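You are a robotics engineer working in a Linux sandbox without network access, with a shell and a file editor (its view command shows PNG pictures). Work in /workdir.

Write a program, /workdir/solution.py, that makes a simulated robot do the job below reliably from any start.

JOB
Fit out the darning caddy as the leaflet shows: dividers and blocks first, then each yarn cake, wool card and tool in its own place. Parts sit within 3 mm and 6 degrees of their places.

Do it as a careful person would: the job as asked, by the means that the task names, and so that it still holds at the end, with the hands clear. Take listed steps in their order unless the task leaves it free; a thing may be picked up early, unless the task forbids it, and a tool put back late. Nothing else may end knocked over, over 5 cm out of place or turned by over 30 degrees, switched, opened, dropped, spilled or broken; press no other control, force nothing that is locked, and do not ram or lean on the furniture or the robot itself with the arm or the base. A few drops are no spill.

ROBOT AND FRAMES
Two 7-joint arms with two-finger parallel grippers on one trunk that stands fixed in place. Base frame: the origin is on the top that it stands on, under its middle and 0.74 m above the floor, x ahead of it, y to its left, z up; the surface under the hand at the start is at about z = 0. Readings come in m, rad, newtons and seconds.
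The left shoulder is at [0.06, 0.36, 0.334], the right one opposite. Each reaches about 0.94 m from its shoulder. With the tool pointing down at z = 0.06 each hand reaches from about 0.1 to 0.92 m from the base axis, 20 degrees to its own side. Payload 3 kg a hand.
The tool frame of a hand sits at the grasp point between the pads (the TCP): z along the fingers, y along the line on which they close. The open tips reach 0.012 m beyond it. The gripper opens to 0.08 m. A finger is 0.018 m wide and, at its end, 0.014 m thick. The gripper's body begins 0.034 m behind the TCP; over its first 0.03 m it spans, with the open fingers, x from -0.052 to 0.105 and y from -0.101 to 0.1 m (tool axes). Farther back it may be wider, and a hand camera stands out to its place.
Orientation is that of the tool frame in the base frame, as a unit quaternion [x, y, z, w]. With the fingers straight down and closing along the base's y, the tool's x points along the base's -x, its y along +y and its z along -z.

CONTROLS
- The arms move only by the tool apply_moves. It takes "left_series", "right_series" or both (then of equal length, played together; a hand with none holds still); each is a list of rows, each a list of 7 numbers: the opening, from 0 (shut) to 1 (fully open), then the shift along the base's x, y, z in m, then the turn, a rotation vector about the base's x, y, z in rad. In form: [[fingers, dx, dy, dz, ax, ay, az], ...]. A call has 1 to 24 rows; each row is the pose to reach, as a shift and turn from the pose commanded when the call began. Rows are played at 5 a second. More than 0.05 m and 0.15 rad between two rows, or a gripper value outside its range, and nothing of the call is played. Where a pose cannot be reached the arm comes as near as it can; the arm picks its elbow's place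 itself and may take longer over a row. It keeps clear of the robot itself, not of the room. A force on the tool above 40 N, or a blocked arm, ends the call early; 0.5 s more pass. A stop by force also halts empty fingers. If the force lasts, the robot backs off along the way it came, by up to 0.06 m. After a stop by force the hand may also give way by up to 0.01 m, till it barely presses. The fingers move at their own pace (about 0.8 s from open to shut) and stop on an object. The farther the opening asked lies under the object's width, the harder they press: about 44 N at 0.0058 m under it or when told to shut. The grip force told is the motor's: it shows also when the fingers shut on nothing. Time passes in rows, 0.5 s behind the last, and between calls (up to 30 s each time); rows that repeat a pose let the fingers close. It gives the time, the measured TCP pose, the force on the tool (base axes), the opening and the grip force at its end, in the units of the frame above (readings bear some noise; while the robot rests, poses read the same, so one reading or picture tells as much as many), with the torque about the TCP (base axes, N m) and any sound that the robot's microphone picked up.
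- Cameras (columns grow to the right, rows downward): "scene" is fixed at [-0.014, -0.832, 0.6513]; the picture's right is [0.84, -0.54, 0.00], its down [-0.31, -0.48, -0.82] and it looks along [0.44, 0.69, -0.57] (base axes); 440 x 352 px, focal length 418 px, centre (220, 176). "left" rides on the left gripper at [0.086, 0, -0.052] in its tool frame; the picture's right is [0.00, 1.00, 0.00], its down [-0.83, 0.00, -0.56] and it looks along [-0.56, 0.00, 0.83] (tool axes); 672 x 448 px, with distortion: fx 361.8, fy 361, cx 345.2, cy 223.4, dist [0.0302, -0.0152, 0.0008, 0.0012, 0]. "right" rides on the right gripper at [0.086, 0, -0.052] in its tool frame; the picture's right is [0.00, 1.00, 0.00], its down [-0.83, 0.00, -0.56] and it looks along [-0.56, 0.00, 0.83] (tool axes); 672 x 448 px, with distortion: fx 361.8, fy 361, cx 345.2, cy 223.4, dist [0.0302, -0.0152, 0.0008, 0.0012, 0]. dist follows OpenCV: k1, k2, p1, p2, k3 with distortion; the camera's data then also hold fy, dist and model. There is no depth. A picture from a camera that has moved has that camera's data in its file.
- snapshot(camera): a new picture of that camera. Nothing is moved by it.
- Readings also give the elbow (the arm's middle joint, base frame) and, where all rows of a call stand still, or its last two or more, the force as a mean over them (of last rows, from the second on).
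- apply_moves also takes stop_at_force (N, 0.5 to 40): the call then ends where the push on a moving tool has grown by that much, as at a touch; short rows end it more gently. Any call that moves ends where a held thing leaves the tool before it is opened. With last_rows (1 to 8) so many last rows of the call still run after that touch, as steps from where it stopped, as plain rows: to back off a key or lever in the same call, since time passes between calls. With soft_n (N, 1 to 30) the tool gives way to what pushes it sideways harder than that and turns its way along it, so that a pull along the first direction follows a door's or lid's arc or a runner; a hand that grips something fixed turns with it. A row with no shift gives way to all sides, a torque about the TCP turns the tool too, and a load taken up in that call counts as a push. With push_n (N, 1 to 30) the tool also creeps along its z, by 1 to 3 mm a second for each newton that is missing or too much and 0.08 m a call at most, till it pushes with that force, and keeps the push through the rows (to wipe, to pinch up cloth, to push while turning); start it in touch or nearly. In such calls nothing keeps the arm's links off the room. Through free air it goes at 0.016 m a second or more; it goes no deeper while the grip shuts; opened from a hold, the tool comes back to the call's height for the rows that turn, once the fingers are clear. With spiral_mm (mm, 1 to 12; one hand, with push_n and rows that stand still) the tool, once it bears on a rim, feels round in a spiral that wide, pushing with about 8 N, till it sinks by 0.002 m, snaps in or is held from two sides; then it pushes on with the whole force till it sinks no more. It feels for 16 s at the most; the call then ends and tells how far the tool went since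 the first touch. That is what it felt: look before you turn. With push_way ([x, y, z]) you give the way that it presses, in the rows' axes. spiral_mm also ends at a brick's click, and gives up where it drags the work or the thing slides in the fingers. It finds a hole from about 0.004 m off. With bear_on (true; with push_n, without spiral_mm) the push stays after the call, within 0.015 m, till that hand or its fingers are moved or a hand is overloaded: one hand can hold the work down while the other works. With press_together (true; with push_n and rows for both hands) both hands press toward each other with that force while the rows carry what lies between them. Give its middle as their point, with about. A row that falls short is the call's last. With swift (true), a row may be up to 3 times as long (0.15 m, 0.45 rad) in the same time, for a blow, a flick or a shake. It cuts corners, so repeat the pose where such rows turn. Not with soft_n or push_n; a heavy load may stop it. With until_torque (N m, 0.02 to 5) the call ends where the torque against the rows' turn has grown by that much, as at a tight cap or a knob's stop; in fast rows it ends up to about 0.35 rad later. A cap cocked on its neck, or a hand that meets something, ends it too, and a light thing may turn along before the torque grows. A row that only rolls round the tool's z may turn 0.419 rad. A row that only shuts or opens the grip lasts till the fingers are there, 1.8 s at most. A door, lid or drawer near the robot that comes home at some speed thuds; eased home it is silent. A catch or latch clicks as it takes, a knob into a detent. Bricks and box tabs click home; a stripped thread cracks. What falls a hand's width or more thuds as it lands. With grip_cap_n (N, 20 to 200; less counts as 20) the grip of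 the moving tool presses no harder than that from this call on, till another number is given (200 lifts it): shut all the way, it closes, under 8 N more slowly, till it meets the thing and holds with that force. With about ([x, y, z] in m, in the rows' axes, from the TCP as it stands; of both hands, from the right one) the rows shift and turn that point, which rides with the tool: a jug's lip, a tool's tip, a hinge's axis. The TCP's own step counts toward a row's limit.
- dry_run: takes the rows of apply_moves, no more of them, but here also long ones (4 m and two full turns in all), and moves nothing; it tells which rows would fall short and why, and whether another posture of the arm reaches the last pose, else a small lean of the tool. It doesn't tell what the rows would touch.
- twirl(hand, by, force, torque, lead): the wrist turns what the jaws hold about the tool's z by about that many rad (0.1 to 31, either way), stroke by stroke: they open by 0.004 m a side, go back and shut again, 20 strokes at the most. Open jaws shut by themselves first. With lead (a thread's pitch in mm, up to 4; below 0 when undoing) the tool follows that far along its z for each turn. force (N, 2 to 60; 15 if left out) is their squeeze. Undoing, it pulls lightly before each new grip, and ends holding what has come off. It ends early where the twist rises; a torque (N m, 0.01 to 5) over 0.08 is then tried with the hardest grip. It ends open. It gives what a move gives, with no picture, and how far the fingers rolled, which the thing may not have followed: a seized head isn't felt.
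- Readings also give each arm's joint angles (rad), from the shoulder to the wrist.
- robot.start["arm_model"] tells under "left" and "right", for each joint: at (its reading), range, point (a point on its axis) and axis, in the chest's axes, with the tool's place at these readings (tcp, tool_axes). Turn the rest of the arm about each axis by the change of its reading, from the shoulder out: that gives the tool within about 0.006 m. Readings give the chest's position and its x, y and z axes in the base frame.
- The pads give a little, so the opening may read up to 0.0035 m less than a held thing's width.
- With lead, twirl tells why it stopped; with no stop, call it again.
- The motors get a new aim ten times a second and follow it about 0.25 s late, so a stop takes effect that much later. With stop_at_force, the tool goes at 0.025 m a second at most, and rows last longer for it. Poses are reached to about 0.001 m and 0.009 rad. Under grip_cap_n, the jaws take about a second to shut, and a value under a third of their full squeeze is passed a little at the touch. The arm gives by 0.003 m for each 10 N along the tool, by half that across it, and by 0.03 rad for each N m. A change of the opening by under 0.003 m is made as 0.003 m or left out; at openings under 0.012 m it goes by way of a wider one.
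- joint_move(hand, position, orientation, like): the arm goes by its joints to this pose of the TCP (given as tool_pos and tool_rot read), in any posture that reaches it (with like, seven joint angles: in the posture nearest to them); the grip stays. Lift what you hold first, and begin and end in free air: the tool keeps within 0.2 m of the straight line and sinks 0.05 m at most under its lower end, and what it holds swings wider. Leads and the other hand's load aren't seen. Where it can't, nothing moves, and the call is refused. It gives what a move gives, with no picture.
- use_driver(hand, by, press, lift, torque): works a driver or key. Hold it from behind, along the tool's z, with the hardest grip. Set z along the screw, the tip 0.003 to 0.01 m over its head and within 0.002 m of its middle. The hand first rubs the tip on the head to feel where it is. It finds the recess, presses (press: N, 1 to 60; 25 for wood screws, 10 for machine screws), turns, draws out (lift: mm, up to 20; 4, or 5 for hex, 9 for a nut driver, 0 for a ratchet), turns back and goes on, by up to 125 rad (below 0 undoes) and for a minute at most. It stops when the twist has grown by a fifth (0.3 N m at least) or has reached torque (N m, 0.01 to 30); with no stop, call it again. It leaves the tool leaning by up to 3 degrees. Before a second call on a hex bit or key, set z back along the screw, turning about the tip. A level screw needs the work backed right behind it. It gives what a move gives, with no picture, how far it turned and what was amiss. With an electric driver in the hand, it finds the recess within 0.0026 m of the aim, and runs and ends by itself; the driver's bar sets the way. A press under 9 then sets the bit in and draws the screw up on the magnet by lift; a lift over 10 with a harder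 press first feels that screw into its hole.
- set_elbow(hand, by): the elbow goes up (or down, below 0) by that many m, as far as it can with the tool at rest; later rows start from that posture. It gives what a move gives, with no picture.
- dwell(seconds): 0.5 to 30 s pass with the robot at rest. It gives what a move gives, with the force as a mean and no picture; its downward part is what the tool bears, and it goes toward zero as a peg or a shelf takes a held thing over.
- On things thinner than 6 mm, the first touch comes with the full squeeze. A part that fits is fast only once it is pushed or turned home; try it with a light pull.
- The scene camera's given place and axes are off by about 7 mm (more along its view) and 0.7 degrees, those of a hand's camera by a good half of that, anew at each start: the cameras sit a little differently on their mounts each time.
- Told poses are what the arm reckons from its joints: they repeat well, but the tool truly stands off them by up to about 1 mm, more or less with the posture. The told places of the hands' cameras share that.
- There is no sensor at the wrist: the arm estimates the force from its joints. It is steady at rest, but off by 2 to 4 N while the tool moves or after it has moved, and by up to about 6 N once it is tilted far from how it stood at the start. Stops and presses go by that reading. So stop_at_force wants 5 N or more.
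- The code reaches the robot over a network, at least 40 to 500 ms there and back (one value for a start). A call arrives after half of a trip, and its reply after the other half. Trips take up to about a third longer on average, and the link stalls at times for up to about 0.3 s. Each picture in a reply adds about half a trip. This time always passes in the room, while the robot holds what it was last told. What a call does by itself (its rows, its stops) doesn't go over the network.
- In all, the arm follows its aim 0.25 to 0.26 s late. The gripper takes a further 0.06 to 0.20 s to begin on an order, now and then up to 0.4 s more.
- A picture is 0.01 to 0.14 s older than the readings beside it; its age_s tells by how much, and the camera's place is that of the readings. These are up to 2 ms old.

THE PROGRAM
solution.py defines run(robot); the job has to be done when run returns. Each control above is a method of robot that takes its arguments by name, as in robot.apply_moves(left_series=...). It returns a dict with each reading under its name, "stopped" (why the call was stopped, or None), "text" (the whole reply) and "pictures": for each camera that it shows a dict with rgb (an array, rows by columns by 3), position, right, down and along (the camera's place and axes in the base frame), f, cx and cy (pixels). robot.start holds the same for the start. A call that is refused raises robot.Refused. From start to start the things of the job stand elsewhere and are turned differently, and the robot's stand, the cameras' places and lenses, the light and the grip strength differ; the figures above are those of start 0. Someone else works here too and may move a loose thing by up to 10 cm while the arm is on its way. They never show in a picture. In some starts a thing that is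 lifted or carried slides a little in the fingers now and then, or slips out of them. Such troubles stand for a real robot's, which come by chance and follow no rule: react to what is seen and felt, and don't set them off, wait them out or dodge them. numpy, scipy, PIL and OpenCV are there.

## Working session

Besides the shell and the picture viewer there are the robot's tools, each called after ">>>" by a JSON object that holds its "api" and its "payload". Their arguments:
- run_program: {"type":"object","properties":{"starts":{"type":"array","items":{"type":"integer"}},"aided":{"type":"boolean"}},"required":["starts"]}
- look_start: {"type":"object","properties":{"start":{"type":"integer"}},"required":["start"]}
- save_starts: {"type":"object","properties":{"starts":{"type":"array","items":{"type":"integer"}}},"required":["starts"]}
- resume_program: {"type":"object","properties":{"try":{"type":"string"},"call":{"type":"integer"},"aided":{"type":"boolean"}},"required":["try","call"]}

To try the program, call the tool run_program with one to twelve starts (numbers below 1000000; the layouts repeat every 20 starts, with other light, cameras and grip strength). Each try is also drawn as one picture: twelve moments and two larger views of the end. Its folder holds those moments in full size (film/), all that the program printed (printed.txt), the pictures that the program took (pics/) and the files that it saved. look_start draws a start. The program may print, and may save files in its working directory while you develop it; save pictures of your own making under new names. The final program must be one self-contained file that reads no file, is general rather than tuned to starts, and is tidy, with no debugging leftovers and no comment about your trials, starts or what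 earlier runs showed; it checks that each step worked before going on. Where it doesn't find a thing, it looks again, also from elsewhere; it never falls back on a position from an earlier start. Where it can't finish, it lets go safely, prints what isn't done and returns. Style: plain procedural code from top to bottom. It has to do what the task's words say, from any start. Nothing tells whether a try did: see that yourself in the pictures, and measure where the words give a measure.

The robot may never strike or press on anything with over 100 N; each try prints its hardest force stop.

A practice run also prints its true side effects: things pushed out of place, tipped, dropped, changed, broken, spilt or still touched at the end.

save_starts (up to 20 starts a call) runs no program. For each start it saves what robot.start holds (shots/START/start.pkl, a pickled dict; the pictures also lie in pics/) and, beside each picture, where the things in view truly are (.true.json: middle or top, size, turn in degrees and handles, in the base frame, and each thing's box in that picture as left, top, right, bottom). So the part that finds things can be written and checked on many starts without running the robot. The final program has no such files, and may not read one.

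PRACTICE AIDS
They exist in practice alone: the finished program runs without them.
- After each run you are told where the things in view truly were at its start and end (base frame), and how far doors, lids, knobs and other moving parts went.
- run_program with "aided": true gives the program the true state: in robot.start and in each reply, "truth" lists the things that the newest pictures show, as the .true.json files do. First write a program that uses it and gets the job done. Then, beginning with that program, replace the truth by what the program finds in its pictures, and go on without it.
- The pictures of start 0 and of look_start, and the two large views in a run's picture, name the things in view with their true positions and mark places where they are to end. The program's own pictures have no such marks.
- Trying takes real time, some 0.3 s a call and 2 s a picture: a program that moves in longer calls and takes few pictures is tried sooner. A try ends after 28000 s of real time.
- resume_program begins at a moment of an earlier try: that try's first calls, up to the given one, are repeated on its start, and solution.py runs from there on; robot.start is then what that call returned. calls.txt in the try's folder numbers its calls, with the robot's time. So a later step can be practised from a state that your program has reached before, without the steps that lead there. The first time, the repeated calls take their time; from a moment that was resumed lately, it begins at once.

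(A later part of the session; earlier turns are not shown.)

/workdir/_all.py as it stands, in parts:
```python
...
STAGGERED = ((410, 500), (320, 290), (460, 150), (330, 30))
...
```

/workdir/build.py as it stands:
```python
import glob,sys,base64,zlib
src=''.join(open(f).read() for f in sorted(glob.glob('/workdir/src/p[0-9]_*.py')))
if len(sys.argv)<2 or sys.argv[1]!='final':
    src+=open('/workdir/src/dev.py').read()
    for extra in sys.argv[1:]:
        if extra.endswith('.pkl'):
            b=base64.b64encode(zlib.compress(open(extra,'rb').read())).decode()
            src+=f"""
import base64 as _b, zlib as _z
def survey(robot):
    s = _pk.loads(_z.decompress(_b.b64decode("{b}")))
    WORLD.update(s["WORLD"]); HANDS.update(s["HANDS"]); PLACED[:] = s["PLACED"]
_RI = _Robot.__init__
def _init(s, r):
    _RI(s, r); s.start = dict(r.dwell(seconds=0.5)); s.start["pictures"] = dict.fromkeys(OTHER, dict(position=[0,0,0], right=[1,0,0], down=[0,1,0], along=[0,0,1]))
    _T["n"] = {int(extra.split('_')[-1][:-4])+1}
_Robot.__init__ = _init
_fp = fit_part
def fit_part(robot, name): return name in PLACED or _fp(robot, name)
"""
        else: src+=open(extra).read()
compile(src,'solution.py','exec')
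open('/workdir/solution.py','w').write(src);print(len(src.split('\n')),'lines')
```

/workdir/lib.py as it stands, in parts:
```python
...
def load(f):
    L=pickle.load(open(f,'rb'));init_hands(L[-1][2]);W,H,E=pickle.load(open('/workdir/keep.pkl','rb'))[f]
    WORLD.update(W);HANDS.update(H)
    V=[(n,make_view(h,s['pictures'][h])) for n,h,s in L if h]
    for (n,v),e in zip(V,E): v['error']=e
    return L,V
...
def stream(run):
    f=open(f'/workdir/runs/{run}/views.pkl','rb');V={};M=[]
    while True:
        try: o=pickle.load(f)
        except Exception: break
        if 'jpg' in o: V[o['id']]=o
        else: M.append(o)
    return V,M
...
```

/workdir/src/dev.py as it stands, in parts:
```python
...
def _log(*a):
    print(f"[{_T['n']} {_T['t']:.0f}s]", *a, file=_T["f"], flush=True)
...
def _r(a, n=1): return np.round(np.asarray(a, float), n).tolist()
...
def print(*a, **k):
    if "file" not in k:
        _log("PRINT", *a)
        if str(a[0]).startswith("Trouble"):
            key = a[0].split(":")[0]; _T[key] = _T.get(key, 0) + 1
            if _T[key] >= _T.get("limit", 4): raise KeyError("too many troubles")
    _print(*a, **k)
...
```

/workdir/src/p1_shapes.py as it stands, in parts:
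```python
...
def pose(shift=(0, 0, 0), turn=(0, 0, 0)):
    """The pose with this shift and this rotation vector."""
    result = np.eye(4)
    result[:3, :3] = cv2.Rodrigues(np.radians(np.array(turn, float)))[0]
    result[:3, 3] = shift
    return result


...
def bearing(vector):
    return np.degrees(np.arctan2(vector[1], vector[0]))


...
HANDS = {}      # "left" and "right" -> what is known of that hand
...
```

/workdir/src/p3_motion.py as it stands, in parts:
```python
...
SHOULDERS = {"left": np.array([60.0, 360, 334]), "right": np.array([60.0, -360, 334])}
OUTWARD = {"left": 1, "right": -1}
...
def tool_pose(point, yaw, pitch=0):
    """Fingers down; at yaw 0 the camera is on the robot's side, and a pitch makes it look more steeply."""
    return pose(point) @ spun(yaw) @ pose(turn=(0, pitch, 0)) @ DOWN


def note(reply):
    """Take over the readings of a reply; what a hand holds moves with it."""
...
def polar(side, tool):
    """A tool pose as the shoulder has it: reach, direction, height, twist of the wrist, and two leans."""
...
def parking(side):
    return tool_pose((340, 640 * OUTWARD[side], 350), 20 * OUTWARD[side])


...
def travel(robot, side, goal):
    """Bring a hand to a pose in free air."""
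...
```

```bash
cd /workdir; python3 tr.py 025_start{0,1,11} | cut -c1-520
```

```text
== 025_start0
   find right short divider False   v 14 3
71 long divider | L c0.8 G[-0.2,-0.9,-14.9][-0.0,0.0,0.0]s0.85 37/0.7 34/0.5 27/0.6 -0/0.4
106 left short divider | R c1.6 53/1.6 33/0.8 33/0.7 32/0.8 33/0.7 26/0.6 -0/0.5
156 right short divider | <right short divider True [340.2 210.0 13.1 yaw -89.5 tilt 0.3] 0.79> 186 412s NOTE again right short divider True [340.0, 210.0, 38.0] tilt 0 truth d=[1.0, 0.0, -0.0] tilt 0 R c1.7 54/1.6 34/0.8 33/0.6 33/0.4 27/0.5 -0/0.3
344 red cake | R c1.1 355 747s NOTE drop at row 4 of 15 [489.0, 2.0, 144.0] 
   !358 the red cake was dropped for a test.
   <red cake True [500.5 21.2 9.0 yaw -28.2 tilt 0.1] 0.85> 388 812s NOTE again red cake True [500.0, 21.0, 33.0] tilt 0 truth d=[-0.0, 1.0, 0.0] tilt 0 R c1.0 50/1.2 28/0.6 22/0.7 -1/1.0
535 pink card | R c3.9 d12 STILL?0.27 43/1.1 24/1.1 23/1.0 23/0.4 16/0.1 1/0.6
573 blue card | R c3.9 d12 582 1211s NOTE drop at row 1 of 23 [478.0, -402.0, 147.0] 
   !585 the blue card was dropped for a test.
   <blue card True [476.8 -414.9 13.0 yaw 90.6 tilt 1.0] 0.66> 614 1273s NOTE again blue card True [477.0, -415.0, 44.0] tilt 1 truth d=[-0.0, 6.0, 6.0] tilt 30 R c3.9 d12 STILL?0.30 G[-0.8,-2.3,9.5][-1.0,-1.6,0.0]s0.32 51/2.7 23/0.2 17/0.7 W 16/1.6 -1/5.5
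690 crochet hook | R c1.4 p10 699 1446s NOTE drop at row 6 of 15 [342.0, -218.0, 205.0] 
   [701 heard: thud]
   
   !702 the crochet hook was dropped for a test.
   <crochet hook True [343.6 -239.9 13.4 yaw -0.6 tilt 1.3] 0.49> 730 1507s NOTE again crochet hook True [344.0, -239.0, 58.0] tilt 1 truth d=[1.0, 2.0, 24.0] tilt 0 R c1.4 p20 
   !737 the fingers met something on their way to the crochet hook.
   <crochet hook True [344.6 -239.4 13.3 yaw -1.3 tilt 0.1] 0.42> <crochet hook True [344.2 -240.0 40.0 yaw 2.2 tilt 3.0] 0.69> 765 1593s NOTE again crochet hook True [346.0, -238.0, 85.0] tilt 3 truth d=[-1.0, 1.0, -3.0] tilt 0 R c1.5 p10 46/1.2 30/0.1 23/0.3 1/0.2
840 needle case | R c2.3 p10 849 1795s NOTE drop at row 0 of 16 [345.0, -300.0, 131.0] 
   !851 the needle case was dropped for a test.
   <needle case True [345.7 -298.7 13.2 yaw 0.2 tilt 0.5] 0.76> 880 1856s NOTE again needle case True [346.0, -299.0, 50.0] tilt 1 truth d=[-1.0, 1.0, 0.0] tilt 0 L c2.4 
   [886 left hand out of reach, approached as far as the arm can: row 13 (row 13: joint 1 at its end (1 is at the shoulder); short by 0.023 m and 0.052 rad)]
   
   [888 left hand out of reach, approached as far as the arm can: row 2 (row 2: joint 1 at its end (1 is at the shoulder); short by 0.031 m and 0.07 rad)]
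   
   !888 the left hand cannot get to where it is needed.
   <needle case True [345.5 -298.2 13.2 yaw 0.5 tilt 1.1] 0.77> 915 1947s NOTE again needle case True [346.0, -299.0, 50.0] tilt 1 truth d=[-1.0, 1.0, 0.0] tilt 0 L c3.1 p10 
   [921 left hand out of reach, approached as far as the arm can: row 12 (row 12: joint 1 at its end (1 is at the shoulder); short by 0.026 m and 0.052 rad)]
   
   [923 left hand out of reach, approached as far as the arm can: row 2 (row 2: joint 1 at its end (1 is at the shoulder); short by 0.031 m and 0.07 rad)]
   
   !923 the left hand cannot get to where it is needed.
   <needle case True [345.8 -298.5 13.0 yaw -0.3 tilt 0.9] 0.75> 950 2034s NOTE again needle case True [346.0, -299.0, 49.0] tilt 1 truth d=[-1.0, 1.0, 1.0] tilt 0 L c3.3 p10 
   [956 left hand out of reach, approached as far as the arm can: row 12 (row 12: joint 1 at its end (1 is at the shoulder); short by 0.032 m and 0.07 rad)]
   
   [958 left hand out of reach, approached as far as the arm can: row 2 (row 2: joint 1 at its end (1 is at the shoulder); short by 0.031 m and 0.07 rad)]
   
   !958 the left hand cannot get to where it is needed.
   <needle case True [345.6 -299.1 13.0 yaw -0.9 tilt 0.6] 0.75> 985 2121s NOTE again needle case True [346.0, -299.0, 50.0] tilt 1 truth d=[-1.0, 1.0, 0.0] tilt 0 L c3.4 
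   [991 left hand out of reach, approached as far as the arm can: row 13 (row 13: joint 1 at its end (1 is at the shoulder); short by 0.023 m and 0.035 rad)]
   
   [993 left hand out of reach, approached as far as the arm can: row 2 (row 2: joint 1 at its end (1 is at the shoulder); short by 0.031 m and 0.052 rad)]
   
   !993 the left hand cannot get to where it is needed.
   993 2157s END cpu 471 MB 292
== 025_start1
57 long divider | R c1.7 
   [70 stopped in row 13 (right hand): the held thing left the tool; the commanded pose is now the measured one]
   
   !70 the long divider slipped out of the fingers.
   <long divider False  > <long divider True [316.0 3.8 36.4 yaw -89.4 tilt 12.2] 0.89> <long divider True [317.3 2.9 37.7 yaw -89.4 tilt 11.8] 0.86> 112 270s NOTE confirm long divider True [317.0, -2.0, 63.0] tilt 12 truth d=[-1.0, -2.0, -2.0] tilt 12 112 270s NOTE again long divider True [317.0, -2.0, 63.0] tilt 12 truth d=[-1.0, -2.0, -2.0] tilt 12 L c0.2 tilt11.8 52/0.9 34/0.4 27/0.4 -0/0.2
151 left short divider | R c2.2 STILL?0.84 
   !158 the left short divider is not where it was.
   <left short divider True [251.9 260.9 13.3 yaw 90.1 tilt 1.3] 0.85> 187 416s NOTE again left short divider True [252.0, 260.0, 38.0] tilt 1 truth d=[0.0, -0.0, -0.0] tilt 0 R c2.6 56/4.6 33/1.2 33/0.3 27/0.4 0/0.1
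619 latch hook | L c1.6 630 1215s NOTE drop at row 0 of 12 [295.0, -292.0, 123.0] 
   !632 the latch hook was dropped for a test.
   <latch hook True [296.1 -291.1 13.1 yaw 0.7 tilt 0.6] 0.56> 661 1272s NOTE again latch hook True [296.0, -291.0, 58.0] tilt 1 truth d=[-1.0, -2.0, -0.0] tilt 0 L c1.6 
   [667 left hand out of reach, approached as far as the arm can: row 13 (row 13: joint 1 at its end (1 is at the shoulder); short by 0.02 m and 0.035 rad)]
   
   [669 left hand out of reach, approached as far as the arm can: row 2 (row 2: joint 1 at its end (1 is at the shoulder); short by 0.03 m and 0.052 rad)]
   
   !669 the left hand cannot get to where it is needed.
   <latch hook True [296.5 -290.2 13.6 yaw 0.2 tilt 0.7] 0.61> 697 1349s NOTE again latch hook True [296.0, -290.0, 59.0] tilt 1 truth d=[-1.0, -3.0, -1.0] tilt 0 L c1.9 
   [703 left hand out of reach, approached as far as the arm can: row 13 (row 13: joint 1 at its end (1 is at the shoulder); short by 0.021 m and 0.017 rad)]
   
   [705 left hand out of reach, approached as far as the arm can: row 2 (row 2: joint 1 at its end (1 is at the shoulder); short by 0.03 m and 0.035 rad)]
   
   !705 the left hand cannot get to where it is needed.
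   <latch hook True [296.6 -290.8 13.6 yaw -0.7 tilt 0.8] 0.65> 733 1426s NOTE again latch hook True [296.0, -290.0, 59.0] tilt 1 truth d=[-1.0, -3.0, -1.0] tilt 0 L c2.0 
   [739 left hand out of reach, approached as far as the arm can: row 13 (row 13: joint 1 at its end (1 is at the shoulder); short by 0.019 m and 0.035 rad)]
   
   [741 left hand out of reach, approached as far as the arm can: row 2 (row 2: joint 1 at its end (1 is at the shoulder); short by 0.03 m and 0.07 rad)]
   
   !741 the left hand cannot get to where it is needed.
   <latch hook True [296.4 -290.7 13.4 yaw -1.0 tilt 0.6] 0.63> 769 1503s NOTE again latch hook True [296.0, -291.0, 58.0] tilt 1 truth d=[-1.0, -2.0, -0.0] tilt 0 L c2.0 
   [775 left hand out of reach, approached as far as the arm can: row 13 (row 13: joint 1 at its end (1 is at the shoulder); short by 0.02 m and 0.017 rad)]
   
   [777 left hand out of reach, approached as far as the arm can: row 2 (row 2: joint 1 at its end (1 is at the shoulder); short by 0.03 m and 0.035 rad)]
   
   !777 the left hand cannot get to where it is needed.
   777 1530s END cpu 309 MB 281
== 025_start11
   find basket True [366.8 684.1 -0.0 yaw -0.1 tilt 0.0] 0.28 v 0 6
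463 blue card | 
   [466 right hand out of reach, approached as far as the arm can: row 5 (row 5: the arm would meet the other arm; short by 0.031 m and 0.052 rad)]
   
   !466 the right hand cannot get out of the way.
   <blue card True [474.0 -251.0 12.9 yaw 89.5 tilt 2.9] 0.85> 495 845s NOTE again blue card True [472.0, -251.0, 44.0] tilt 3 truth d=[1.0, -0.0, 0.0] tilt 3 R c4.4 d12 505 864s NOTE drop at row 2 of 20 [474.0, -250.0, 168.0] 
   !508 the blue card was dropped for a test.
   <blue card False  > <blue card True [479.9 -251.1 29.2 yaw -92.5 tilt 10.5] 0.66> <blue card True [477.7 -251.0 17.1 yaw -92.8 tilt 8.1] 0.84> 547 954s NOTE confirm blue card True [479.0, -247.0, 48.0] tilt 8 truth d=[2.0, -1.0, -1.0] tilt 9 547 954s NOTE again blue card True [479.0, -247.0, 48.0] tilt 8 truth d=[2.0, -1.0, -1.0] tilt 9 R c4.4 d12 tilt8.1 STILL?0.49 
   !552 the blue card is not where it was.
   <blue card False  > <blue card True [478.7 -249.1 33.4 yaw -92.6 tilt 8.8] 0.62> <blue card True [479.8 -248.9 33.4 yaw -94.0 tilt 8.0] 0.51> 591 1053s NOTE confirm blue card True [480.0, -245.0, 64.0] tilt 172 truth d=[1.0, -3.0, -17.0] tilt 9 591 1053s NOTE again blue card True [480.0, -245.0, 64.0] tilt 172 truth d=[1.0, -3.0, -17.0] tilt 9 
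   !591 neither hand can take the blue card as it lies.
   <blue card False  > <blue card True [479.7 -250.0 33.8 yaw -92.8 tilt 10.0] 0.60> <blue card True [479.6 -249.0 33.4 yaw -94.0 tilt 8.2] 0.50> 630 1170s NOTE confirm blue card True [480.0, -245.0, 64.0] tilt 172 truth d=[1.0, -3.0, -17.0] tilt 9 630 1170s NOTE again blue card True [480.0, -245.0, 64.0] tilt 172 truth d=[1.0, -3.0, -17.0] tilt 9 
   !630 neither hand can take the blue card as it lies.
   630 1170s END cpu 390 MB 282
```

```bash
cd /workdir; python3 tr.py 025_start{2,4,9,10,13} | cut -c1-560 | grep -v '^ *$'
```

```text
== 025_start2
323 yellow cake | L c0.8 G[0.6,0.7,-9.5][-0.6,-0.5,-0.0]s0.69 36/1.5 28/0.2 22/0.1 -1/0.8
396 green card | R c0.4 407 746s NOTE drop at row 0 of 18 [426.0, -282.0, 124.0] 
   !409 the green card was dropped for a test.
   <green card True [423.2 -283.3 12.9 yaw -88.7 tilt 3.1] 0.81> 437 797s NOTE again green card True [425.0, -283.0, 44.0] tilt 3 truth d=[2.0, -2.0, 0.0] tilt 3 R c1.3 p20 40/1.6 24/1.0 23/0.3 18/0.3 -0/2.1
479 pink card | R c4.0 d12 488 872s NOTE drop at row 1 of 18 [423.0, -216.0, 146.0] 
   !491 the pink card was dropped for a test.
   <pink card True [421.7 -216.9 12.7 yaw -89.5 tilt 1.4] 0.85> 520 928s NOTE again pink card True [421.0, -217.0, 44.0] tilt 1 truth d=[2.0, -2.0, 0.0] tilt 3 L c4.7 d12 
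   [526 left hand out of reach, approached as far as the arm can: row 12 (row 12: joint 1 at its end (1 is at the shoulder); short by 0.023 m and 0.035 rad)]
   [528 left hand out of reach, approached as far as the arm can: row 2 (row 2: joint 1 at its end (1 is at the shoulder); short by 0.029 m and 0.035 rad)]
   !528 the left hand cannot get to where it is needed.
   <pink card True [421.9 -217.8 12.8 yaw -89.2 tilt 1.8] 0.81> 555 995s NOTE again pink card True [421.0, -217.0, 44.0] tilt 2 truth d=[2.0, -2.0, 0.0] tilt 3 R c5.0 d12 42/1.1 24/0.4 18/1.3 -0/4.6
593 blue card | R c4.3 d12 602 1066s NOTE drop at row 2 of 24 [426.0, -349.0, 167.0] 
   !605 the blue card was dropped for a test.
   <blue card True [423.9 -349.1 12.7 yaw -89.8 tilt 4.1] 0.88> 633 1119s NOTE again blue card True [422.0, -349.0, 44.0] tilt 4 truth d=[1.0, -3.0, 0.0] tilt 4 R c5.3 d12 42/1.5 23/0.6 24/0.3 18/2.2 -0/2.0
724 crochet hook | L c1.5 735 1293s NOTE drop at row 0 of 12 [294.0, -204.0, 121.0] 
   !737 the crochet hook was dropped for a test.
   <crochet hook True [294.0 -201.8 13.3 yaw 2.4 tilt 0.3] 0.62> 766 1346s NOTE again crochet hook True [294.0, -202.0, 58.0] tilt 0 truth d=[1.0, -2.0, -0.0] tilt 0 L c1.6 
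   [772 left hand out of reach, approached as far as the arm can: row 11 (row 11: joint 1 at its end (1 is at the shoulder); short by 0.012 m and 0.017 rad)]
   [774 left hand out of reach, approached as far as the arm can: row 2 (row 2: joint 1 at its end (1 is at the shoulder); short by 0.028 m and 0.052 rad)]
   !774 the left hand cannot get to where it is needed.
   <crochet hook True [294.0 -201.4 13.3 yaw 0.4 tilt 0.1] 0.64> 802 1428s NOTE again crochet hook True [294.0, -201.0, 58.0] tilt 0 truth d=[1.0, -3.0, -0.0] tilt 0 R c1.7 p20 46/1.5 29/1.3 29/0.8 29/0.5 30/0.2 24/0.9 1/0.7
849 loom pick | R c2.3 p30 47/1.6 30/1.4 29/0.5 29/0.4 26/0.9 W 27/1.5 W 26/1.3 34/1.6 29/0.7 30/0.0 23/0.7 W 20/1.4 1/0.5
924 needle case | L c2.0 935 1675s NOTE drop at row 3 of 14 [294.0, -248.0, 192.0] 
   !938 the needle case was dropped for a test.
   <needle case True [293.4 -245.1 12.8 yaw -0.0 tilt 0.3] 0.70> 966 1727s NOTE again needle case True [294.0, -245.0, 49.0] tilt 0 truth d=[1.0, -2.0, 1.0] tilt 0 L c2.6 p10 47/1.0 28/0.9 29/0.9 29/0.5 29/0.3 23/0.3 -0/0.2 
   !1022 All parts are in their places.
   1022 1840s END cpu 372 MB 286
== 025_start4
   find basket True [368.8 633.4 0.0 yaw 0.1 tilt 0.0] 0.30 v 0 6
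99 left short divider | R c2.6 53/0.6 33/0.7 33/1.1 33/1.0 33/0.3 27/0.1 0/0.4
341 yellow cake | L c0.9 352 612s NOTE drop at row 0 of 17 [510.0, 272.0, 104.0] 
   !354 the yellow cake was dropped for a test.
   <yellow cake True [509.5 271.8 8.9 yaw -87.3 tilt 0.0] 0.91> 382 662s NOTE again yellow cake True [509.0, 272.0, 33.0] tilt 0 truth d=[-0.0, -1.0, 0.0] tilt 0 L c1.5 49/0.3 28/0.4 22/0.4 -1/0.2
532 blue card | R c4.2 d12 543 938s NOTE drop at row 0 of 22 [476.0, -301.0, 127.0] 
   !545 the blue card was dropped for a test.
   <blue card True [473.8 -302.7 12.1 yaw 90.1 tilt 5.0] 0.90> 573 988s NOTE again blue card True [477.0, -303.0, 43.0] tilt 5 truth d=[-1.0, 1.0, 1.0] tilt 3 R c4.2 d12 44/1.3 23/0.6 17/0.9 -1/1.4
611 latch hook | R c1.2 p20 620 1064s NOTE drop at row 0 of 15 [346.0, -243.0, 123.0] 
   !622 the latch hook was dropped for a test.
   <latch hook True [346.8 -242.9 12.9 yaw -0.4 tilt 0.6] 0.81> 652 1120s NOTE again latch hook True [346.0, -243.0, 58.0] tilt 1 truth d=[-1.0, 1.0, 0.0] tilt 0 R c1.2 p10 49/2.1 29/0.7 29/0.6 29/0.6 28/0.3 24/0.8 1/0.7
699 crochet hook | R c0.5 p10 G[0.5,1.5,0.3][1.4,-0.2,-0.0]s0.21 48/1.2(s0.21) 29/0.9 29/0.5(s0.23) 29/0.3 23/1.1 0/1.0
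737 loom pick | R c1.5 p20 748 1298s NOTE drop at row 0 of 14 [347.0, -287.0, 122.0] 
   !750 the loom pick was dropped for a test.
   <loom pick True [346.8 -289.1 12.9 yaw 0.0 tilt 0.5] 0.87> 778 1346s NOTE again loom pick True [347.0, -289.0, 58.0] tilt 1 truth d=[-1.0, 2.0, 0.0] tilt 0 R c1.6 p10 49/1.3 29/0.5 29/0.2 24/0.2 -1/0.7
816 needle case | R c1.6 G[-3.3,-3.5,-4.3][-0.4,0.8,0.1]s0.60 45/1.0 29/0.7 29/0.5 29/0.5 29/0.6 23/1.0 -1/1.0 
   !863 All parts are in their places.
   863 1501s END cpu 363 MB 287
== 025_start9
   find basket True [366.1 632.6 -0.1 yaw 0.0 tilt 0.0] 0.35 v 0 6
214 drilled block | R c1.0 G[1.0,0.7,-4.7][0.1,0.0,-0.1]s0.86 65/0.7 51/0.7 45/0.5 0/0.5
250 teal cake | L c0.9 261 509s NOTE drop at row 0 of 24 [515.0, 378.0, 104.0] 
   !263 the teal cake was dropped for a test.
   <teal cake True [513.5 377.4 8.8 yaw 1.9 tilt 0.0] 0.86> 291 564s NOTE again teal cake True [514.0, 377.0, 33.0] tilt 0 truth d=[0.0, 1.0, 0.0] tilt 0 L c0.9 47/1.3 26/0.6 21/0.2 -1/0.7
398 mushroom | R c1.4 p20 410 840s NOTE drop at row 0 of 29 [364.0, -375.0, 125.0] 
   !412 the mushroom was dropped for a test.
   <mushroom True [362.6 -374.7 9.0 yaw 77.8 tilt 0.1] 0.74> 440 893s NOTE again mushroom True [363.0, -375.0, 51.0] tilt 0 truth d=[0.0, 1.0, 0.0] tilt 0 R c1.4 p20 44/1.2 24/0.7 18/0.8 1/0.5
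475 green card | R c0.4 486 990s NOTE drop at row 7 of 16 [453.0, -100.0, 164.0] 
   !489 the green card was dropped for a test.
   <green card True [459.2 -71.9 12.8 yaw -91.7 tilt 1.2] 0.42> <green card True [460.7 -49.9 30.9 yaw -151.7 tilt 90.0] 0.71> <green card True [461.7 -49.7 30.9 yaw -13.7 tilt 90.0] 0.67> 531 1099s NOTE confirm green card True [462.0, -81.0, 31.0] tilt 90 truth d=[-1.0, 1.0, 0.0] tilt 90 531 1099s NOTE again green card True [462.0, -81.0, 31.0] tilt 90 truth d=[-1.0, 1.0, 0.0] tilt 90 
   !531 neither hand can take the green card as it lies.
   <green card True [459.4 -88.8 12.9 yaw -89.0 tilt 1.9] 0.45> <green card True [460.5 -111.6 31.0 yaw -94.3 tilt 90.0] 0.72> <green card True [461.7 -111.8 30.9 yaw 76.3 tilt 90.0] 0.67> 571 1231s NOTE confirm green card True [462.0, -81.0, 31.0] tilt 90 truth d=[-1.0, 1.0, 0.0] tilt 90 571 1231s NOTE again green card True [462.0, -81.0, 31.0] tilt 90 truth d=[-1.0, 1.0, 0.0] tilt 90 
   !571 neither hand can take the green card as it lies.
   <green card True [459.1 -71.6 12.9 yaw 89.0 tilt 1.5] 0.41> <green card True [460.9 -111.8 31.0 yaw 164.9 tilt 90.0] 0.70> <green card True [461.8 -111.9 31.0 yaw -41.6 tilt 90.0] 0.68> 611 1362s NOTE confirm green card True [462.0, -81.0, 31.0] tilt 90 truth d=[-1.0, 1.0, 0.0] tilt 90 611 1362s NOTE again green card True [462.0, -81.0, 31.0] tilt 90 truth d=[-1.0, 1.0, 0.0] tilt 90 
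   !611 neither hand can take the green card as it lies.
   <green card True [459.7 -89.1 13.0 yaw -88.9 tilt 1.2] 0.46> <green card True [460.6 -111.8 31.0 yaw -156.8 tilt 90.0] 0.72> <green card True [461.7 -111.8 31.0 yaw 115.9 tilt 90.0] 0.67> 651 1494s NOTE confirm green card True [462.0, -81.0, 31.0] tilt 90 truth d=[-1.0, 1.0, 0.0] tilt 90 651 1494s NOTE again green card True [462.0, -81.0, 31.0] tilt 90 truth d=[-1.0, 1.0, 0.0] tilt 90 
   !651 neither hand can take the green card as it lies.
   651 1494s END cpu 537 MB 285
== 025_start10
132 right short divider | L c2.5 p20 <yellow cake False  > 52/0.6 33/0.4 27/0.3 0/0.5
317 yellow cake | L c0.9 48/2.1 26/1.3 28/1.0 28/1.0 28/0.3 23/1.0 -0/1.0
359 mushroom | R c1.8 p20 371 739s NOTE drop at row 0 of 29 [349.0, -370.0, 125.0] 
   !373 the mushroom was dropped for a test.
   <mushroom True [348.4 -369.7 9.0 yaw -44.1 tilt 0.0] 0.75> 401 794s NOTE again mushroom True [348.0, -370.0, 51.0] tilt 0 truth d=[-0.0, 1.0, -0.0] tilt 0 R c1.8 p20 44/1.4 24/0.3 18/0.3 1/0.5
436 green card | R c0.6 447 890s NOTE drop at row 0 of 16 [477.0, -185.0, 126.0] 
   !449 the green card was dropped for a test.
   <green card True [475.9 -186.0 12.9 yaw -91.1 tilt 1.2] 0.83> 477 947s NOTE again green card True [477.0, -186.0, 44.0] tilt 1 truth d=[-1.0, 1.0, 0.0] tilt 0 L c1.0 42/1.6 23/0.3 18/0.3 -0/0.2
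516 pink card | R c4.4 d12 526 1046s NOTE drop at row 0 of 16 [477.0, -120.0, 127.0] 
   !528 the pink card was dropped for a test.
   <pink card True [474.8 -120.1 13.2 yaw -89.6 tilt 1.0] 0.72> 557 1106s NOTE again pink card True [474.0, -120.0, 44.0] tilt 1 truth d=[-0.0, 1.0, -0.0] tilt 4 L c4.7 d12 42/0.5 24/0.7 24/0.3 17/0.8 0/0.6
599 blue card | R c4.4 d12 609 1208s NOTE drop at row 3 of 21 [478.0, -252.0, 188.0] 
   !612 the blue card was dropped for a test.
   <blue card True [476.0 -250.8 12.7 yaw 90.0 tilt 3.9] 0.89> 639 1263s NOTE again blue card True [478.0, -251.0, 44.0] tilt 4 truth d=[-0.0, 1.0, 0.0] tilt 3 R c4.4 d12 44/1.8 23/1.0 23/0.5 16/1.1 -0/1.8
723 crochet hook | R c0.4 734 1461s NOTE drop at row 0 of 13 [346.0, -103.0, 122.0] 
   !736 the crochet hook was dropped for a test.
   <crochet hook True [344.5 -104.5 13.0 yaw 0.3 tilt 0.9] 0.68> 765 1523s NOTE again crochet hook True [345.0, -104.0, 58.0] tilt 1 truth d=[1.0, 0.0, 0.0] tilt 0 R c0.6 50/1.3 29/1.2 29/0.7 29/0.6 28/0.7 23/0.3 1/0.5
811 loom pick | R c1.4 p20 820 1654s NOTE drop at row 2 of 13 [347.0, -237.0, 163.0] 
   !823 the loom pick was dropped for a test.
   <loom pick True [345.9 -238.6 13.1 yaw 0.1 tilt 0.3] 0.83> 852 1716s NOTE again loom pick True [346.0, -239.0, 58.0] tilt 0 truth d=[-1.0, 1.0, -0.0] tilt 0 R c1.4 p10 49/2.7 29/1.2 29/0.9 29/0.3 24/0.9 0/0.5
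897 needle case | R c1.3 47/2.7 29/0.6 29/0.3 24/0.2 -1/0.4 
   !936 All parts are in their places.
   936 1891s END cpu 354 MB 283
== 025_start13
91 left short divider | R c2.6 STILL?0.17 
   !98 the left short divider is not where it was.
   <left short divider True [302.6 310.6 13.3 yaw 90.1 tilt 0.4] 0.86> 128 243s NOTE again left short divider True [303.0, 310.0, 38.0] tilt 0 truth d=[-1.0, -0.0, -0.0] tilt 0 R c2.9 55/1.4 33/1.3 33/0.4 27/0.4 -0/0.1
391 mushroom | R c0.3 402 719s NOTE drop at row 9 of 25 [462.0, -264.0, 166.0] 
   !405 the mushroom was dropped for a test.
   <mushroom True [421.5 -334.1 34.0 yaw -48.0 tilt 99.1] 0.87> <mushroom True [421.3 -334.4 34.8 yaw -32.3 tilt 99.2] 0.80> 445 794s NOTE confirm mushroom True [398.0, -300.0, 28.0] tilt 99 truth d=[1.0, 2.0, -2.0] tilt 102 445 794s NOTE again mushroom True [398.0, -300.0, 28.0] tilt 99 truth d=[1.0, 2.0, -2.0] tilt 102 
   !445 neither hand can take the mushroom as it lies.
   <mushroom True [421.5 -333.9 34.5 yaw -42.6 tilt 99.4] 0.87> <mushroom True [421.6 -334.3 34.0 yaw -58.2 tilt 98.3] 0.81> 484 891s NOTE confirm mushroom True [399.0, -300.0, 28.0] tilt 98 truth d=[0.0, 2.0, -2.0] tilt 102 484 891s NOTE again mushroom True [399.0, -300.0, 28.0] tilt 98 truth d=[0.0, 2.0, -2.0] tilt 102 
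   !484 neither hand can take the mushroom as it lies.
   <mushroom True [421.2 -333.8 34.2 yaw -55.0 tilt 99.6] 0.87> <mushroom True [421.2 -334.0 36.8 yaw -27.9 tilt 100.9] 0.79> 523 990s NOTE confirm mushroom True [398.0, -300.0, 29.0] tilt 101 truth d=[1.0, 2.0, -3.0] tilt 102 523 990s NOTE again mushroom True [398.0, -300.0, 29.0] tilt 101 truth d=[1.0, 2.0, -3.0] tilt 102 
   !523 neither hand can take the mushroom as it lies.
   <mushroom True [421.3 -333.6 34.3 yaw -45.3 tilt 99.8] 0.87> <mushroom True [421.6 -334.3 34.2 yaw -14.2 tilt 98.5] 0.80> 562 1088s NOTE confirm mushroom True [398.0, -300.0, 28.0] tilt 98 truth d=[1.0, 2.0, -2.0] tilt 102 562 1088s NOTE again mushroom True [398.0, -300.0, 28.0] tilt 98 truth d=[1.0, 2.0, -2.0] tilt 102 
   !562 neither hand can take the mushroom as it lies.
   562 1088s END cpu 480 MB 279
```

```bash
cd /workdir; sed -n 660,672p runs/025_start1/calls.txt | cut -c1-200; python3 - <<'E'
import pickle,glob
s=pickle.load(open(sorted(glob.glob('/workdir/shots/*/start.pkl'))[0],'rb'))
for side in ('left','right'):
    m=s['arm_model'][side]
    print(side,{k:v for k,v in m.items() if k!='joints'} if isinstance(m,dict) else '')
    for j in (m['joints'] if isinstance(m,dict) and 'joints' in m else []): print('  ',j)
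print(list(s.keys()))
E
cat > t8.py <<'E'
from t3 import *
V,M=stream('025_start1')
for i in sorted(V) if isinstance(V,dict) else range(len(V)):
    v=V[i]
    if 560<v['call']<705: 
        h=v['before']['HANDS']['left']; print(v['call'],v['side'],h['tool'][:3,3].round(),polar('left',h['tool']).round(),h['elbow'].round())
E
python3 t8.py | awk '!s[$3$4$5]++' | cut -c1-150
```

```text
660 1272.4 s dwell
661 1272.7 s snapshot
662 1285.6 s apply_moves
663 1287.7 s apply_moves
664 1287.9 s dry_run
665 1288.1 s dry_run
666 1293.5 s apply_moves
667 1296.9 s apply_moves
668 1298.2 s apply_moves
669 1299.3 s apply_moves
670 1302.0 s apply_moves
671 1307.2 s apply_moves
672 1308.3 s apply_moves
left {'at': [0.30299, 0.37507, 0.13788, 1.73992, -0.05917, 1.03044, 0.46147], 'range': [[-2.86234, 2.86234], [-1.72788, 1.72788], [-2.86234, 2.86234], [0.10472, 3.03687], [-2.86234, 2.86234], [-0.57596, 3.12414], [-3.64774, 2.07694]], 'point': [[0.06, 0.36, 0.0], [0.06, 0.36, 0.0], [0.1705, 0.3255, 0.2941], [0.2397, 0.292, 0.2641], [0.5746, 0.1308, 0.1373], [0.5746, 0.1308, 0.1373], [0.6535, 0.0916, 0.0303]], 'axis': [[0.0, 0.0, -1.0], [0.2983, 0.9545, 0.0], [-0.3497, 0.1093, -0.9305], [0.4175, 0.9073, -0.0503], [-0.7679, 0.3819, 0.5143], [0.4455, 0.8953, 0.0003], [-0.0003, -0.0002, 1.0]], 'slides': [False, False, False, False, False, False, False], 'tcp': [0.6535, 0.0916, -0.0697], 'tool_axes': [[-1.0, 0.0003, -0.0003], [0.0003, 1.0, 0.0002], [0.0003, 0.0002, -1.0]]}
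right {'at': [-0.00995, -0.42499, 0.01082, 2.46999, 0.00279, 1.09729, -0.00209], 'range': [[-2.86234, 2.86234], [-1.72788, 1.72788], [-2.86234, 2.86234], [0.10472, 3.03687], [-2.86234, 2.86234], [-0.57596, 3.12414], [-3.64774, 2.07694]], 'point': [[0.06, -0.36, 0.0], [0.06, -0.36, 0.0], [-0.0703, -0.3587, 0.2879], [0.0049, -0.3586, 0.3219], [0.3842, -0.359, 0.2199], [0.3842, -0.359, 0.2199], [0.4721, -0.3594, 0.1129]], 'axis': [[0.0, 0.0, 1.0], [0.0099, 1.0, 0.0], [-0.4122, 0.0041, 0.9111], [0.0001, 1.0, -0.0045], [0.8896, -0.0021, -0.4568], [0.0013, 1.0, -0.002], [-0.0009, -0.002, -1.0]], 'slides': [False, False, False, False, False, False, False], 'tcp': [0.472, -0.3596, 0.0129], 'tool_axes': [[-1.0, -0.0008, 0.0009], [-0.0008, 1.0, -0.002], [-0.0009, -0.002, -1.0]]}
['stopped', 'text', 't', 'left_tool_pos', 'left_tool_rot', 'left_force', 'left_torque', 'left_opening', 'left_grip_force', 'left_joint angles', 'left_elbow', 'right_tool_pos', 'right_tool_rot', 'right_force', 'right_torque', 'right_opening', 'right_grip_force', 'right_joint angles', 'right_elbow', 'chest position', 'chest axes', 'pictures', 'arm_model']
561 right [453. -16. 261.] [ 544.  -44.  261. -106.   -0.  -25.] [291. 356. 565.]
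586 right [340. 640. 350.] [396.  45. 350.  20.   0.  -0.] [-78. 415. 625.]
602 right [416. 126. 261.] [426. -33. 261. -72.  -0. -25.] [160. 465. 627.]
626 left [ 295. -291.  120.] [692. -70. 120.   3.  -0.  -0.] [ 75.  85. 509.]
638 left [466. 500. 356.] [430.  19. 356.  26.  -0.  25.] [135. 290. 644.]
641 left [376. 290. 356.] [324. -12. 356.  58.  -0.  25.] [ 11. 153. 582.]
644 left [516. 151. 356.] [502. -25. 356.  70.  -0.  25.] [132. 174. 593.]
647 left [387.  30. 356.] [464. -45. 356.  90.   0.  25.] [ 20. 163. 591.]
650 right [386.  30. 356.] [464. -45. 356.  91.  -0.  25.] [ 20. 163. 591.]
680 left [516. 150. 356.] [502. -25. 356.  70.  -0.  25.] [278. 497. 535.]
697 right [340. 639. 350.] [395.  45. 350.  20.   0.   0.] [-116.  620.  425.]
```

```bash
cd /workdir; cat > j1.py <<'E'
def survey(robot):
    def J(tag, side="left"):
        r = robot.dwell(seconds=0.5); _log(tag, side, _r(r[side + "_joint angles"], 2), _r(1000 * np.array(r[side + "_elbow"]), 0), _r(1000 * np.array(r[side + "_tool_pos"]), 0))
    for side in sorted(HANDS, key=lambda side: -HANDS[side]["tool"][1, 3] * OUTWARD[side]):
        travel(robot, side, parking(side)); J("park", side)
    tool = tool_pose((0, 0, 0), 0, 25)
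    def over(side, places, fix=None):
        for x, y in places:
            travel(robot, side, pose((x, y * OUTWARD[side], 440) - (tool @ HANDS[side]["mount"])[:3, 3]) @ tool); J("over", side)
            if fix: fix(side)
    def elbow(side): note(robot.set_elbow(hand=side, by=0.3)); J("  elbow", side)
    def reset(side):
        h = HANDS[side]; b = np.radians(bearing(h["tool"][:3, 3] - SHOULDERS[side]))
        note(robot.joint_move(hand=side, position=list(h["aim"][:3, 3] / 1000), orientation=list(Rotation.from_matrix(h["aim"][:3, :3]).as_quat()), like=[float(-OUTWARD[side] * b), 0, 0, 2.0, 0, 1.1, 0])); J("  reset", side)
    for k in range(2):
        for side in ("left", "right"):
            over(side, STAGGERED)
            try: travel(robot, side, tool_pose((295, -290 * OUTWARD[side], 330), -112 * OUTWARD[side]))
            except RuntimeError as e: _log(str(e))
            J("cross", side); elbow(side); reset(side)
            travel(robot, side, parking(side)); J("park", side)
    over("left", STAGGERED, elbow); travel(robot, "left", parking("left")); J("park")
    over("left", STAGGERED); travel(robot, "left", parking("left")); J("park"); over("left", STAGGERED);  travel(robot, "left", parking("left")); J("park"); reset("left")
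    raise RuntimeError("test")
E
python3 build.py j1.py
```

```text
2025 lines
```

>>> {"api": "run_program", "payload": {"starts": [1], "aided": true}}

```text
start 1: the program ran to its end; ended at 244 s after 115 calls; force stops 0; side effects: none; picture: runs/026_start1/film.png
truly, at the start (base frame, m): long divider middle [0.328, 0.26, 0.039], turned -90.0 degrees; short divider middle [0.29, 0.26, 0.038], turned -90.0 degrees; short divider middle [0.252, 0.26, 0.038], turned -90.0 degrees; yarn cake middle [0.433, 0.214, 0.033], turned 90.0 degrees; yarn cake middle [0.38, 0.375, 0.033], turned -131.0 degrees; yarn cake middle [0.425, 0.15, 0.033], turned -90.0 degrees; slotted block middle [0.445, 0.063, 0.031], turned 41.0 degrees; drilled block middle [0.454, -0.123, 0.031], turned -171.0 degrees; small darning mushroom middle [0.393, -0.427, 0.051], turned 132.0 degrees; darning wool card middle [0.423, -0.351, 0.044], turned -90.0 degrees; darning wool card middle [0.423, -0.219, 0.044], turned -90.0 degrees; darning wool card middle [0.423, -0.285, 0.044], turned -90.0 degrees; short loom pick middle [0.295, -0.336, 0.058], turned -90.0 degrees; short crochet hook middle [0.295, -0.204, 0.058], turned -90.0 degrees; latch hook middle [0.295, -0.292, 0.058], turned -90.0 degrees; needle case middle [0.295, -0.248, 0.05], turned -90.0 degrees
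truly, at the end (base frame, m): long divider middle [0.328, 0.26, 0.039], turned -90.0 degrees; short divider middle [0.29, 0.26, 0.038], turned -90.0 degrees; short divider middle [0.252, 0.26, 0.038], turned -90.0 degrees; yarn cake middle [0.433, 0.214, 0.033], turned 90.0 degrees; yarn cake middle [0.38, 0.375, 0.033], turned -131.0 degrees; yarn cake middle [0.425, 0.15, 0.033], turned -90.0 degrees; slotted block middle [0.445, 0.063, 0.031], turned 41.0 degrees; drilled block middle [0.454, -0.123, 0.031], turned -171.0 degrees; small darning mushroom middle [0.393, -0.427, 0.051], turned 132.0 degrees; darning wool card middle [0.423, -0.351, 0.044], turned -90.0 degrees; darning wool card middle [0.423, -0.219, 0.044], turned -90.0 degrees; darning wool card middle [0.423, -0.285, 0.044], turned -90.0 degrees; short loom pick middle [0.295, -0.336, 0.058], turned -90.0 degrees; short crochet hook middle [0.295, -0.204, 0.058], turned -90.0 degrees; latch hook middle [0.295, -0.292, 0.058], turned -90.0 degrees; needle case middle [0.295, -0.248, 0.05], turned -90.0 degrees
Stopped: test.
Not done: long divider, left short divider, right short divider, slotted block, drilled block, teal cake, red cake, yellow cake, mushroom, green card, pink card, blue card, latch hook, crochet hook, loom pick, needle case.
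```

```bash
cd /workdir; cut -c1-230 runs/$(ls runs | tail -1)/trace.txt
```

```text
[2 5s] park right [-0.38, -0.52, -0.36, 2.51, -0.2, 1.13, -0.27] [-34.0, -354.0, 647.0] [340.0, -640.0, 350.0]
[4 11s] park left [-0.3, -0.54, -0.44, 2.51, -0.24, 1.14, -0.24] [-43.0, 365.0, 644.0] [340.0, 640.0, 350.0]
[6 15s] over left [-0.05, -0.11, -0.22, 2.09, -0.13, 1.58, -0.24] [104.0, 380.0, 657.0] [466.0, 500.0, 356.0]
[8 19s] over left [0.13, -0.43, 0.03, 2.4, 0.08, 1.59, 0.14] [4.0, 365.0, 656.0] [377.0, 291.0, 355.0]
[10 23s] over left [0.22, 0.1, 0.15, 1.84, 0.14, 1.61, 0.35] [167.0, 323.0, 640.0] [516.0, 150.0, 356.0]
[12 26s] over left [0.37, -0.07, 0.3, 2.05, 0.28, 1.5, 0.6] [104.0, 317.0, 655.0] [386.0, 30.0, 356.0]
[14 32s] cross left [0.74, 0.54, 0.64, 1.43, -0.32, 1.28, -0.55] [189.0, 177.0, 572.0] [295.0, -290.0, 330.0]
[15 34s]   reply set_elbow left hand out of reach, approached as far as the arm can: row 1
[16 35s]   elbow left [0.94, 0.48, 0.37, 1.44, -0.17, 1.26, -0.63] [163.0, 170.0, 579.0] [295.0, -290.0, 330.0]
[18 37s]   reset left [0.83, 0.51, 0.51, 1.44, -0.25, 1.27, -0.59] [176.0, 173.0, 576.0] [295.0, -290.0, 329.0]
[21 48s] park left [-0.41, -0.51, -0.34, 2.51, -0.18, 1.13, -0.29] [-31.0, 350.0, 648.0] [340.0, 640.0, 350.0]
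[23 52s] over right [-0.14, -0.11, -0.13, 2.09, -0.13, 1.58, -0.25] [103.0, -377.0, 657.0] [465.0, -501.0, 356.0]
[25 57s] over right [0.05, -0.44, 0.1, 2.41, 0.1, 1.6, 0.12] [1.0, -354.0, 655.0] [376.0, -292.0, 356.0]
[27 60s] over right [0.14, 0.1, 0.23, 1.85, 0.13, 1.6, 0.35] [167.0, -325.0, 641.0] [515.0, -152.0, 356.0]
[29 64s] over right [0.29, -0.08, 0.38, 2.06, 0.29, 1.51, 0.59] [102.0, -316.0, 655.0] [386.0, -31.0, 356.0]
[31 70s] cross right [0.7, 0.56, 0.7, 1.42, -0.36, 1.3, -0.53] [195.0, -178.0, 569.0] [295.0, 290.0, 330.0]
[32 71s]   reply set_elbow right hand out of reach, approached as far as the arm can: row 1
[33 72s]   elbow right [0.82, 0.51, 0.52, 1.43, -0.26, 1.27, -0.59] [177.0, -173.0, 575.0] [295.0, 290.0, 330.0]
[35 74s]   reset right [0.82, 0.51, 0.52, 1.43, -0.26, 1.27, -0.59] [177.0, -173.0, 575.0] [295.0, 290.0, 330.0]
[38 86s] park right [-0.42, -0.51, -0.33, 2.5, -0.17, 1.13, -0.29] [-29.0, -349.0, 648.0] [340.0, -640.0, 350.0]
[40 90s] over left [-0.18, -0.11, -0.1, 2.09, -0.12, 1.58, -0.25] [106.0, 376.0, 657.0] [467.0, 501.0, 356.0]
[42 94s] over left [0.02, -0.43, 0.13, 2.4, 0.11, 1.6, 0.11] [2.0, 351.0, 655.0] [377.0, 291.0, 356.0]
[44 98s] over left [0.12, 0.1, 0.26, 1.84, 0.13, 1.61, 0.36] [169.0, 326.0, 640.0] [516.0, 150.0, 356.0]
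[46 101s] over left [0.26, -0.07, 0.4, 2.05, 0.29, 1.51, 0.59] [103.0, 315.0, 655.0] [386.0, 31.0, 356.0]
[48 107s] cross left [0.68, 0.56, 0.72, 1.43, -0.37, 1.29, -0.52] [198.0, 179.0, 569.0] [295.0, -290.0, 330.0]
[49 109s]   reply set_elbow left hand out of reach, approached as far as the arm can: row 1
[50 110s]   elbow left [0.77, 0.52, 0.59, 1.43, -0.29, 1.28, -0.57] [184.0, 176.0, 574.0] [295.0, -290.0, 330.0]
[52 112s]   reset left [0.77, 0.52, 0.59, 1.43, -0.29, 1.28, -0.57] [184.0, 176.0, 574.0] [295.0, -290.0, 330.0]
[55 123s] park left [-0.44, -0.51, -0.31, 2.5, -0.16, 1.13, -0.3] [-27.0, 347.0, 649.0] [340.0, 640.0, 350.0]
[57 127s] over right [-0.19, -0.11, -0.09, 2.09, -0.12, 1.58, -0.25] [104.0, -376.0, 657.0] [465.0, -501.0, 356.0]
[59 131s] over right [0.01, -0.44, 0.14, 2.4, 0.11, 1.6, 0.11] [1.0, -349.0, 655.0] [375.0, -292.0, 356.0]
[61 135s] over right [0.1, 0.1, 0.27, 1.85, 0.13, 1.61, 0.36] [167.0, -326.0, 641.0] [515.0, -152.0, 356.0]
[63 139s] over right [0.25, -0.08, 0.41, 2.06, 0.29, 1.51, 0.59] [102.0, -315.0, 655.0] [385.0, -31.0, 356.0]
[65 145s] cross right [0.67, 0.56, 0.73, 1.43, -0.38, 1.29, -0.52] [198.0, -180.0, 569.0] [295.0, 290.0, 330.0]
[66 146s]   reply set_elbow right hand out of reach, approached as far as the arm can: row 1
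[67 147s]   elbow right [0.78, 0.52, 0.58, 1.44, -0.28, 1.27, -0.57] [182.0, -175.0, 574.0] [295.0, 290.0, 330.0]
[69 149s]   reset right [0.78, 0.52, 0.58, 1.44, -0.28, 1.27, -0.57] [182.0, -175.0, 574.0] [295.0, 290.0, 330.0]
[72 161s] park right [-0.46, -0.5, -0.3, 2.51, -0.16, 1.12, -0.3] [-25.0, -344.0, 649.0] [340.0, -640.0, 350.0]
[74 165s] over left [-0.2, -0.11, -0.07, 2.09, -0.12, 1.58, -0.25] [106.0, 375.0, 657.0] [466.0, 500.0, 356.0]
[75 166s]   reply set_elbow left hand out of reach, approached as far as the arm can: row 1
[76 167s]   elbow left [-0.2, -0.11, -0.07, 2.09, -0.12, 1.58, -0.25] [106.0, 375.0, 657.0] [466.0, 500.0, 356.0]
[78 171s] over left [-0.0, -0.43, 0.15, 2.4, 0.12, 1.6, 0.1] [2.0, 347.0, 655.0] [376.0, 291.0, 356.0]
[79 172s]   reply set_elbow left hand out of reach, approached as far as the arm can: row 1
[80 173s]   elbow left [-0.0, -0.43, 0.15, 2.4, 0.12, 1.6, 0.1] [2.0, 347.0, 655.0] [376.0, 291.0, 356.0]
[82 177s] over left [0.09, 0.1, 0.29, 1.84, 0.13, 1.61, 0.36] [169.0, 327.0, 640.0] [516.0, 151.0, 356.0]
[83 178s]   reply set_elbow left hand out of reach, approached as far as the arm can: row 1
[84 179s]   elbow left [0.09, 0.1, 0.29, 1.84, 0.13, 1.61, 0.36] [169.0, 327.0, 640.0] [516.0, 151.0, 356.0]
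[86 182s] over left [0.24, -0.07, 0.43, 2.05, 0.29, 1.51, 0.59] [103.0, 314.0, 655.0] [386.0, 31.0, 356.0]
[87 184s]   reply set_elbow left hand out of reach, approached as far as the arm can: row 1
[88 185s]   elbow left [0.24, -0.07, 0.43, 2.05, 0.29, 1.51, 0.59] [103.0, 314.0, 655.0] [386.0, 31.0, 356.0]
[91 193s] park left [-0.43, -0.51, -0.32, 2.5, -0.18, 1.13, -0.29] [-29.0, 348.0, 648.0] [340.0, 640.0, 350.0]
[93 197s] over left [-0.19, -0.11, -0.08, 2.09, -0.12, 1.58, -0.25] [106.0, 376.0, 657.0] [466.0, 500.0, 356.0]
[95 201s] over left [0.01, -0.43, 0.14, 2.4, 0.11, 1.6, 0.1] [2.0, 349.0, 655.0] [376.0, 291.0, 356.0]
[97 205s] over left [0.1, 0.1, 0.28, 1.84, 0.13, 1.61, 0.36] [169.0, 326.0, 640.0] [516.0, 150.0, 356.0]
[99 208s] over left [0.25, -0.07, 0.41, 2.05, 0.29, 1.51, 0.59] [104.0, 315.0, 654.0] [387.0, 30.0, 356.0]
[102 217s] park left [-0.39, -0.52, -0.35, 2.5, -0.19, 1.13, -0.28] [-32.0, 353.0, 647.0] [340.0, 640.0, 350.0]
[104 221s] over left [-0.16, -0.11, -0.12, 2.09, -0.13, 1.59, -0.24] [105.0, 377.0, 657.0] [466.0, 500.0, 356.0]
[106 225s] over left [0.04, -0.43, 0.11, 2.4, 0.1, 1.6, 0.12] [3.0, 353.0, 656.0] [376.0, 291.0, 356.0]
[108 229s] over left [0.13, 0.1, 0.24, 1.84, 0.13, 1.61, 0.36] [169.0, 325.0, 640.0] [516.0, 150.0, 356.0]
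[110 232s] over left [0.28, -0.07, 0.38, 2.05, 0.29, 1.51, 0.59] [104.0, 315.0, 654.0] [386.0, 31.0, 356.0]
[113 241s] park left [-0.4, -0.51, -0.35, 2.5, -0.19, 1.13, -0.28] [-32.0, 352.0, 647.0] [340.0, 640.0, 350.0]
[115 244s]   reset left [-0.95, -0.49, 0.15, 2.51, 0.08, 1.12, -0.51] [26.0, 292.0, 652.0] [340.0, 640.0, 350.0]
[115 244s] PRINT Stopped: test.
[115 244s] PRINT Not done: long divider, left short divider, right short divider, slotted block, drilled block, teal cake, red cake, yellow cake, mushroom, green card, pink card, blue card, latch hook, crochet hook, loom pick, nee
[115 244s] END cpu 3 MB 95
```

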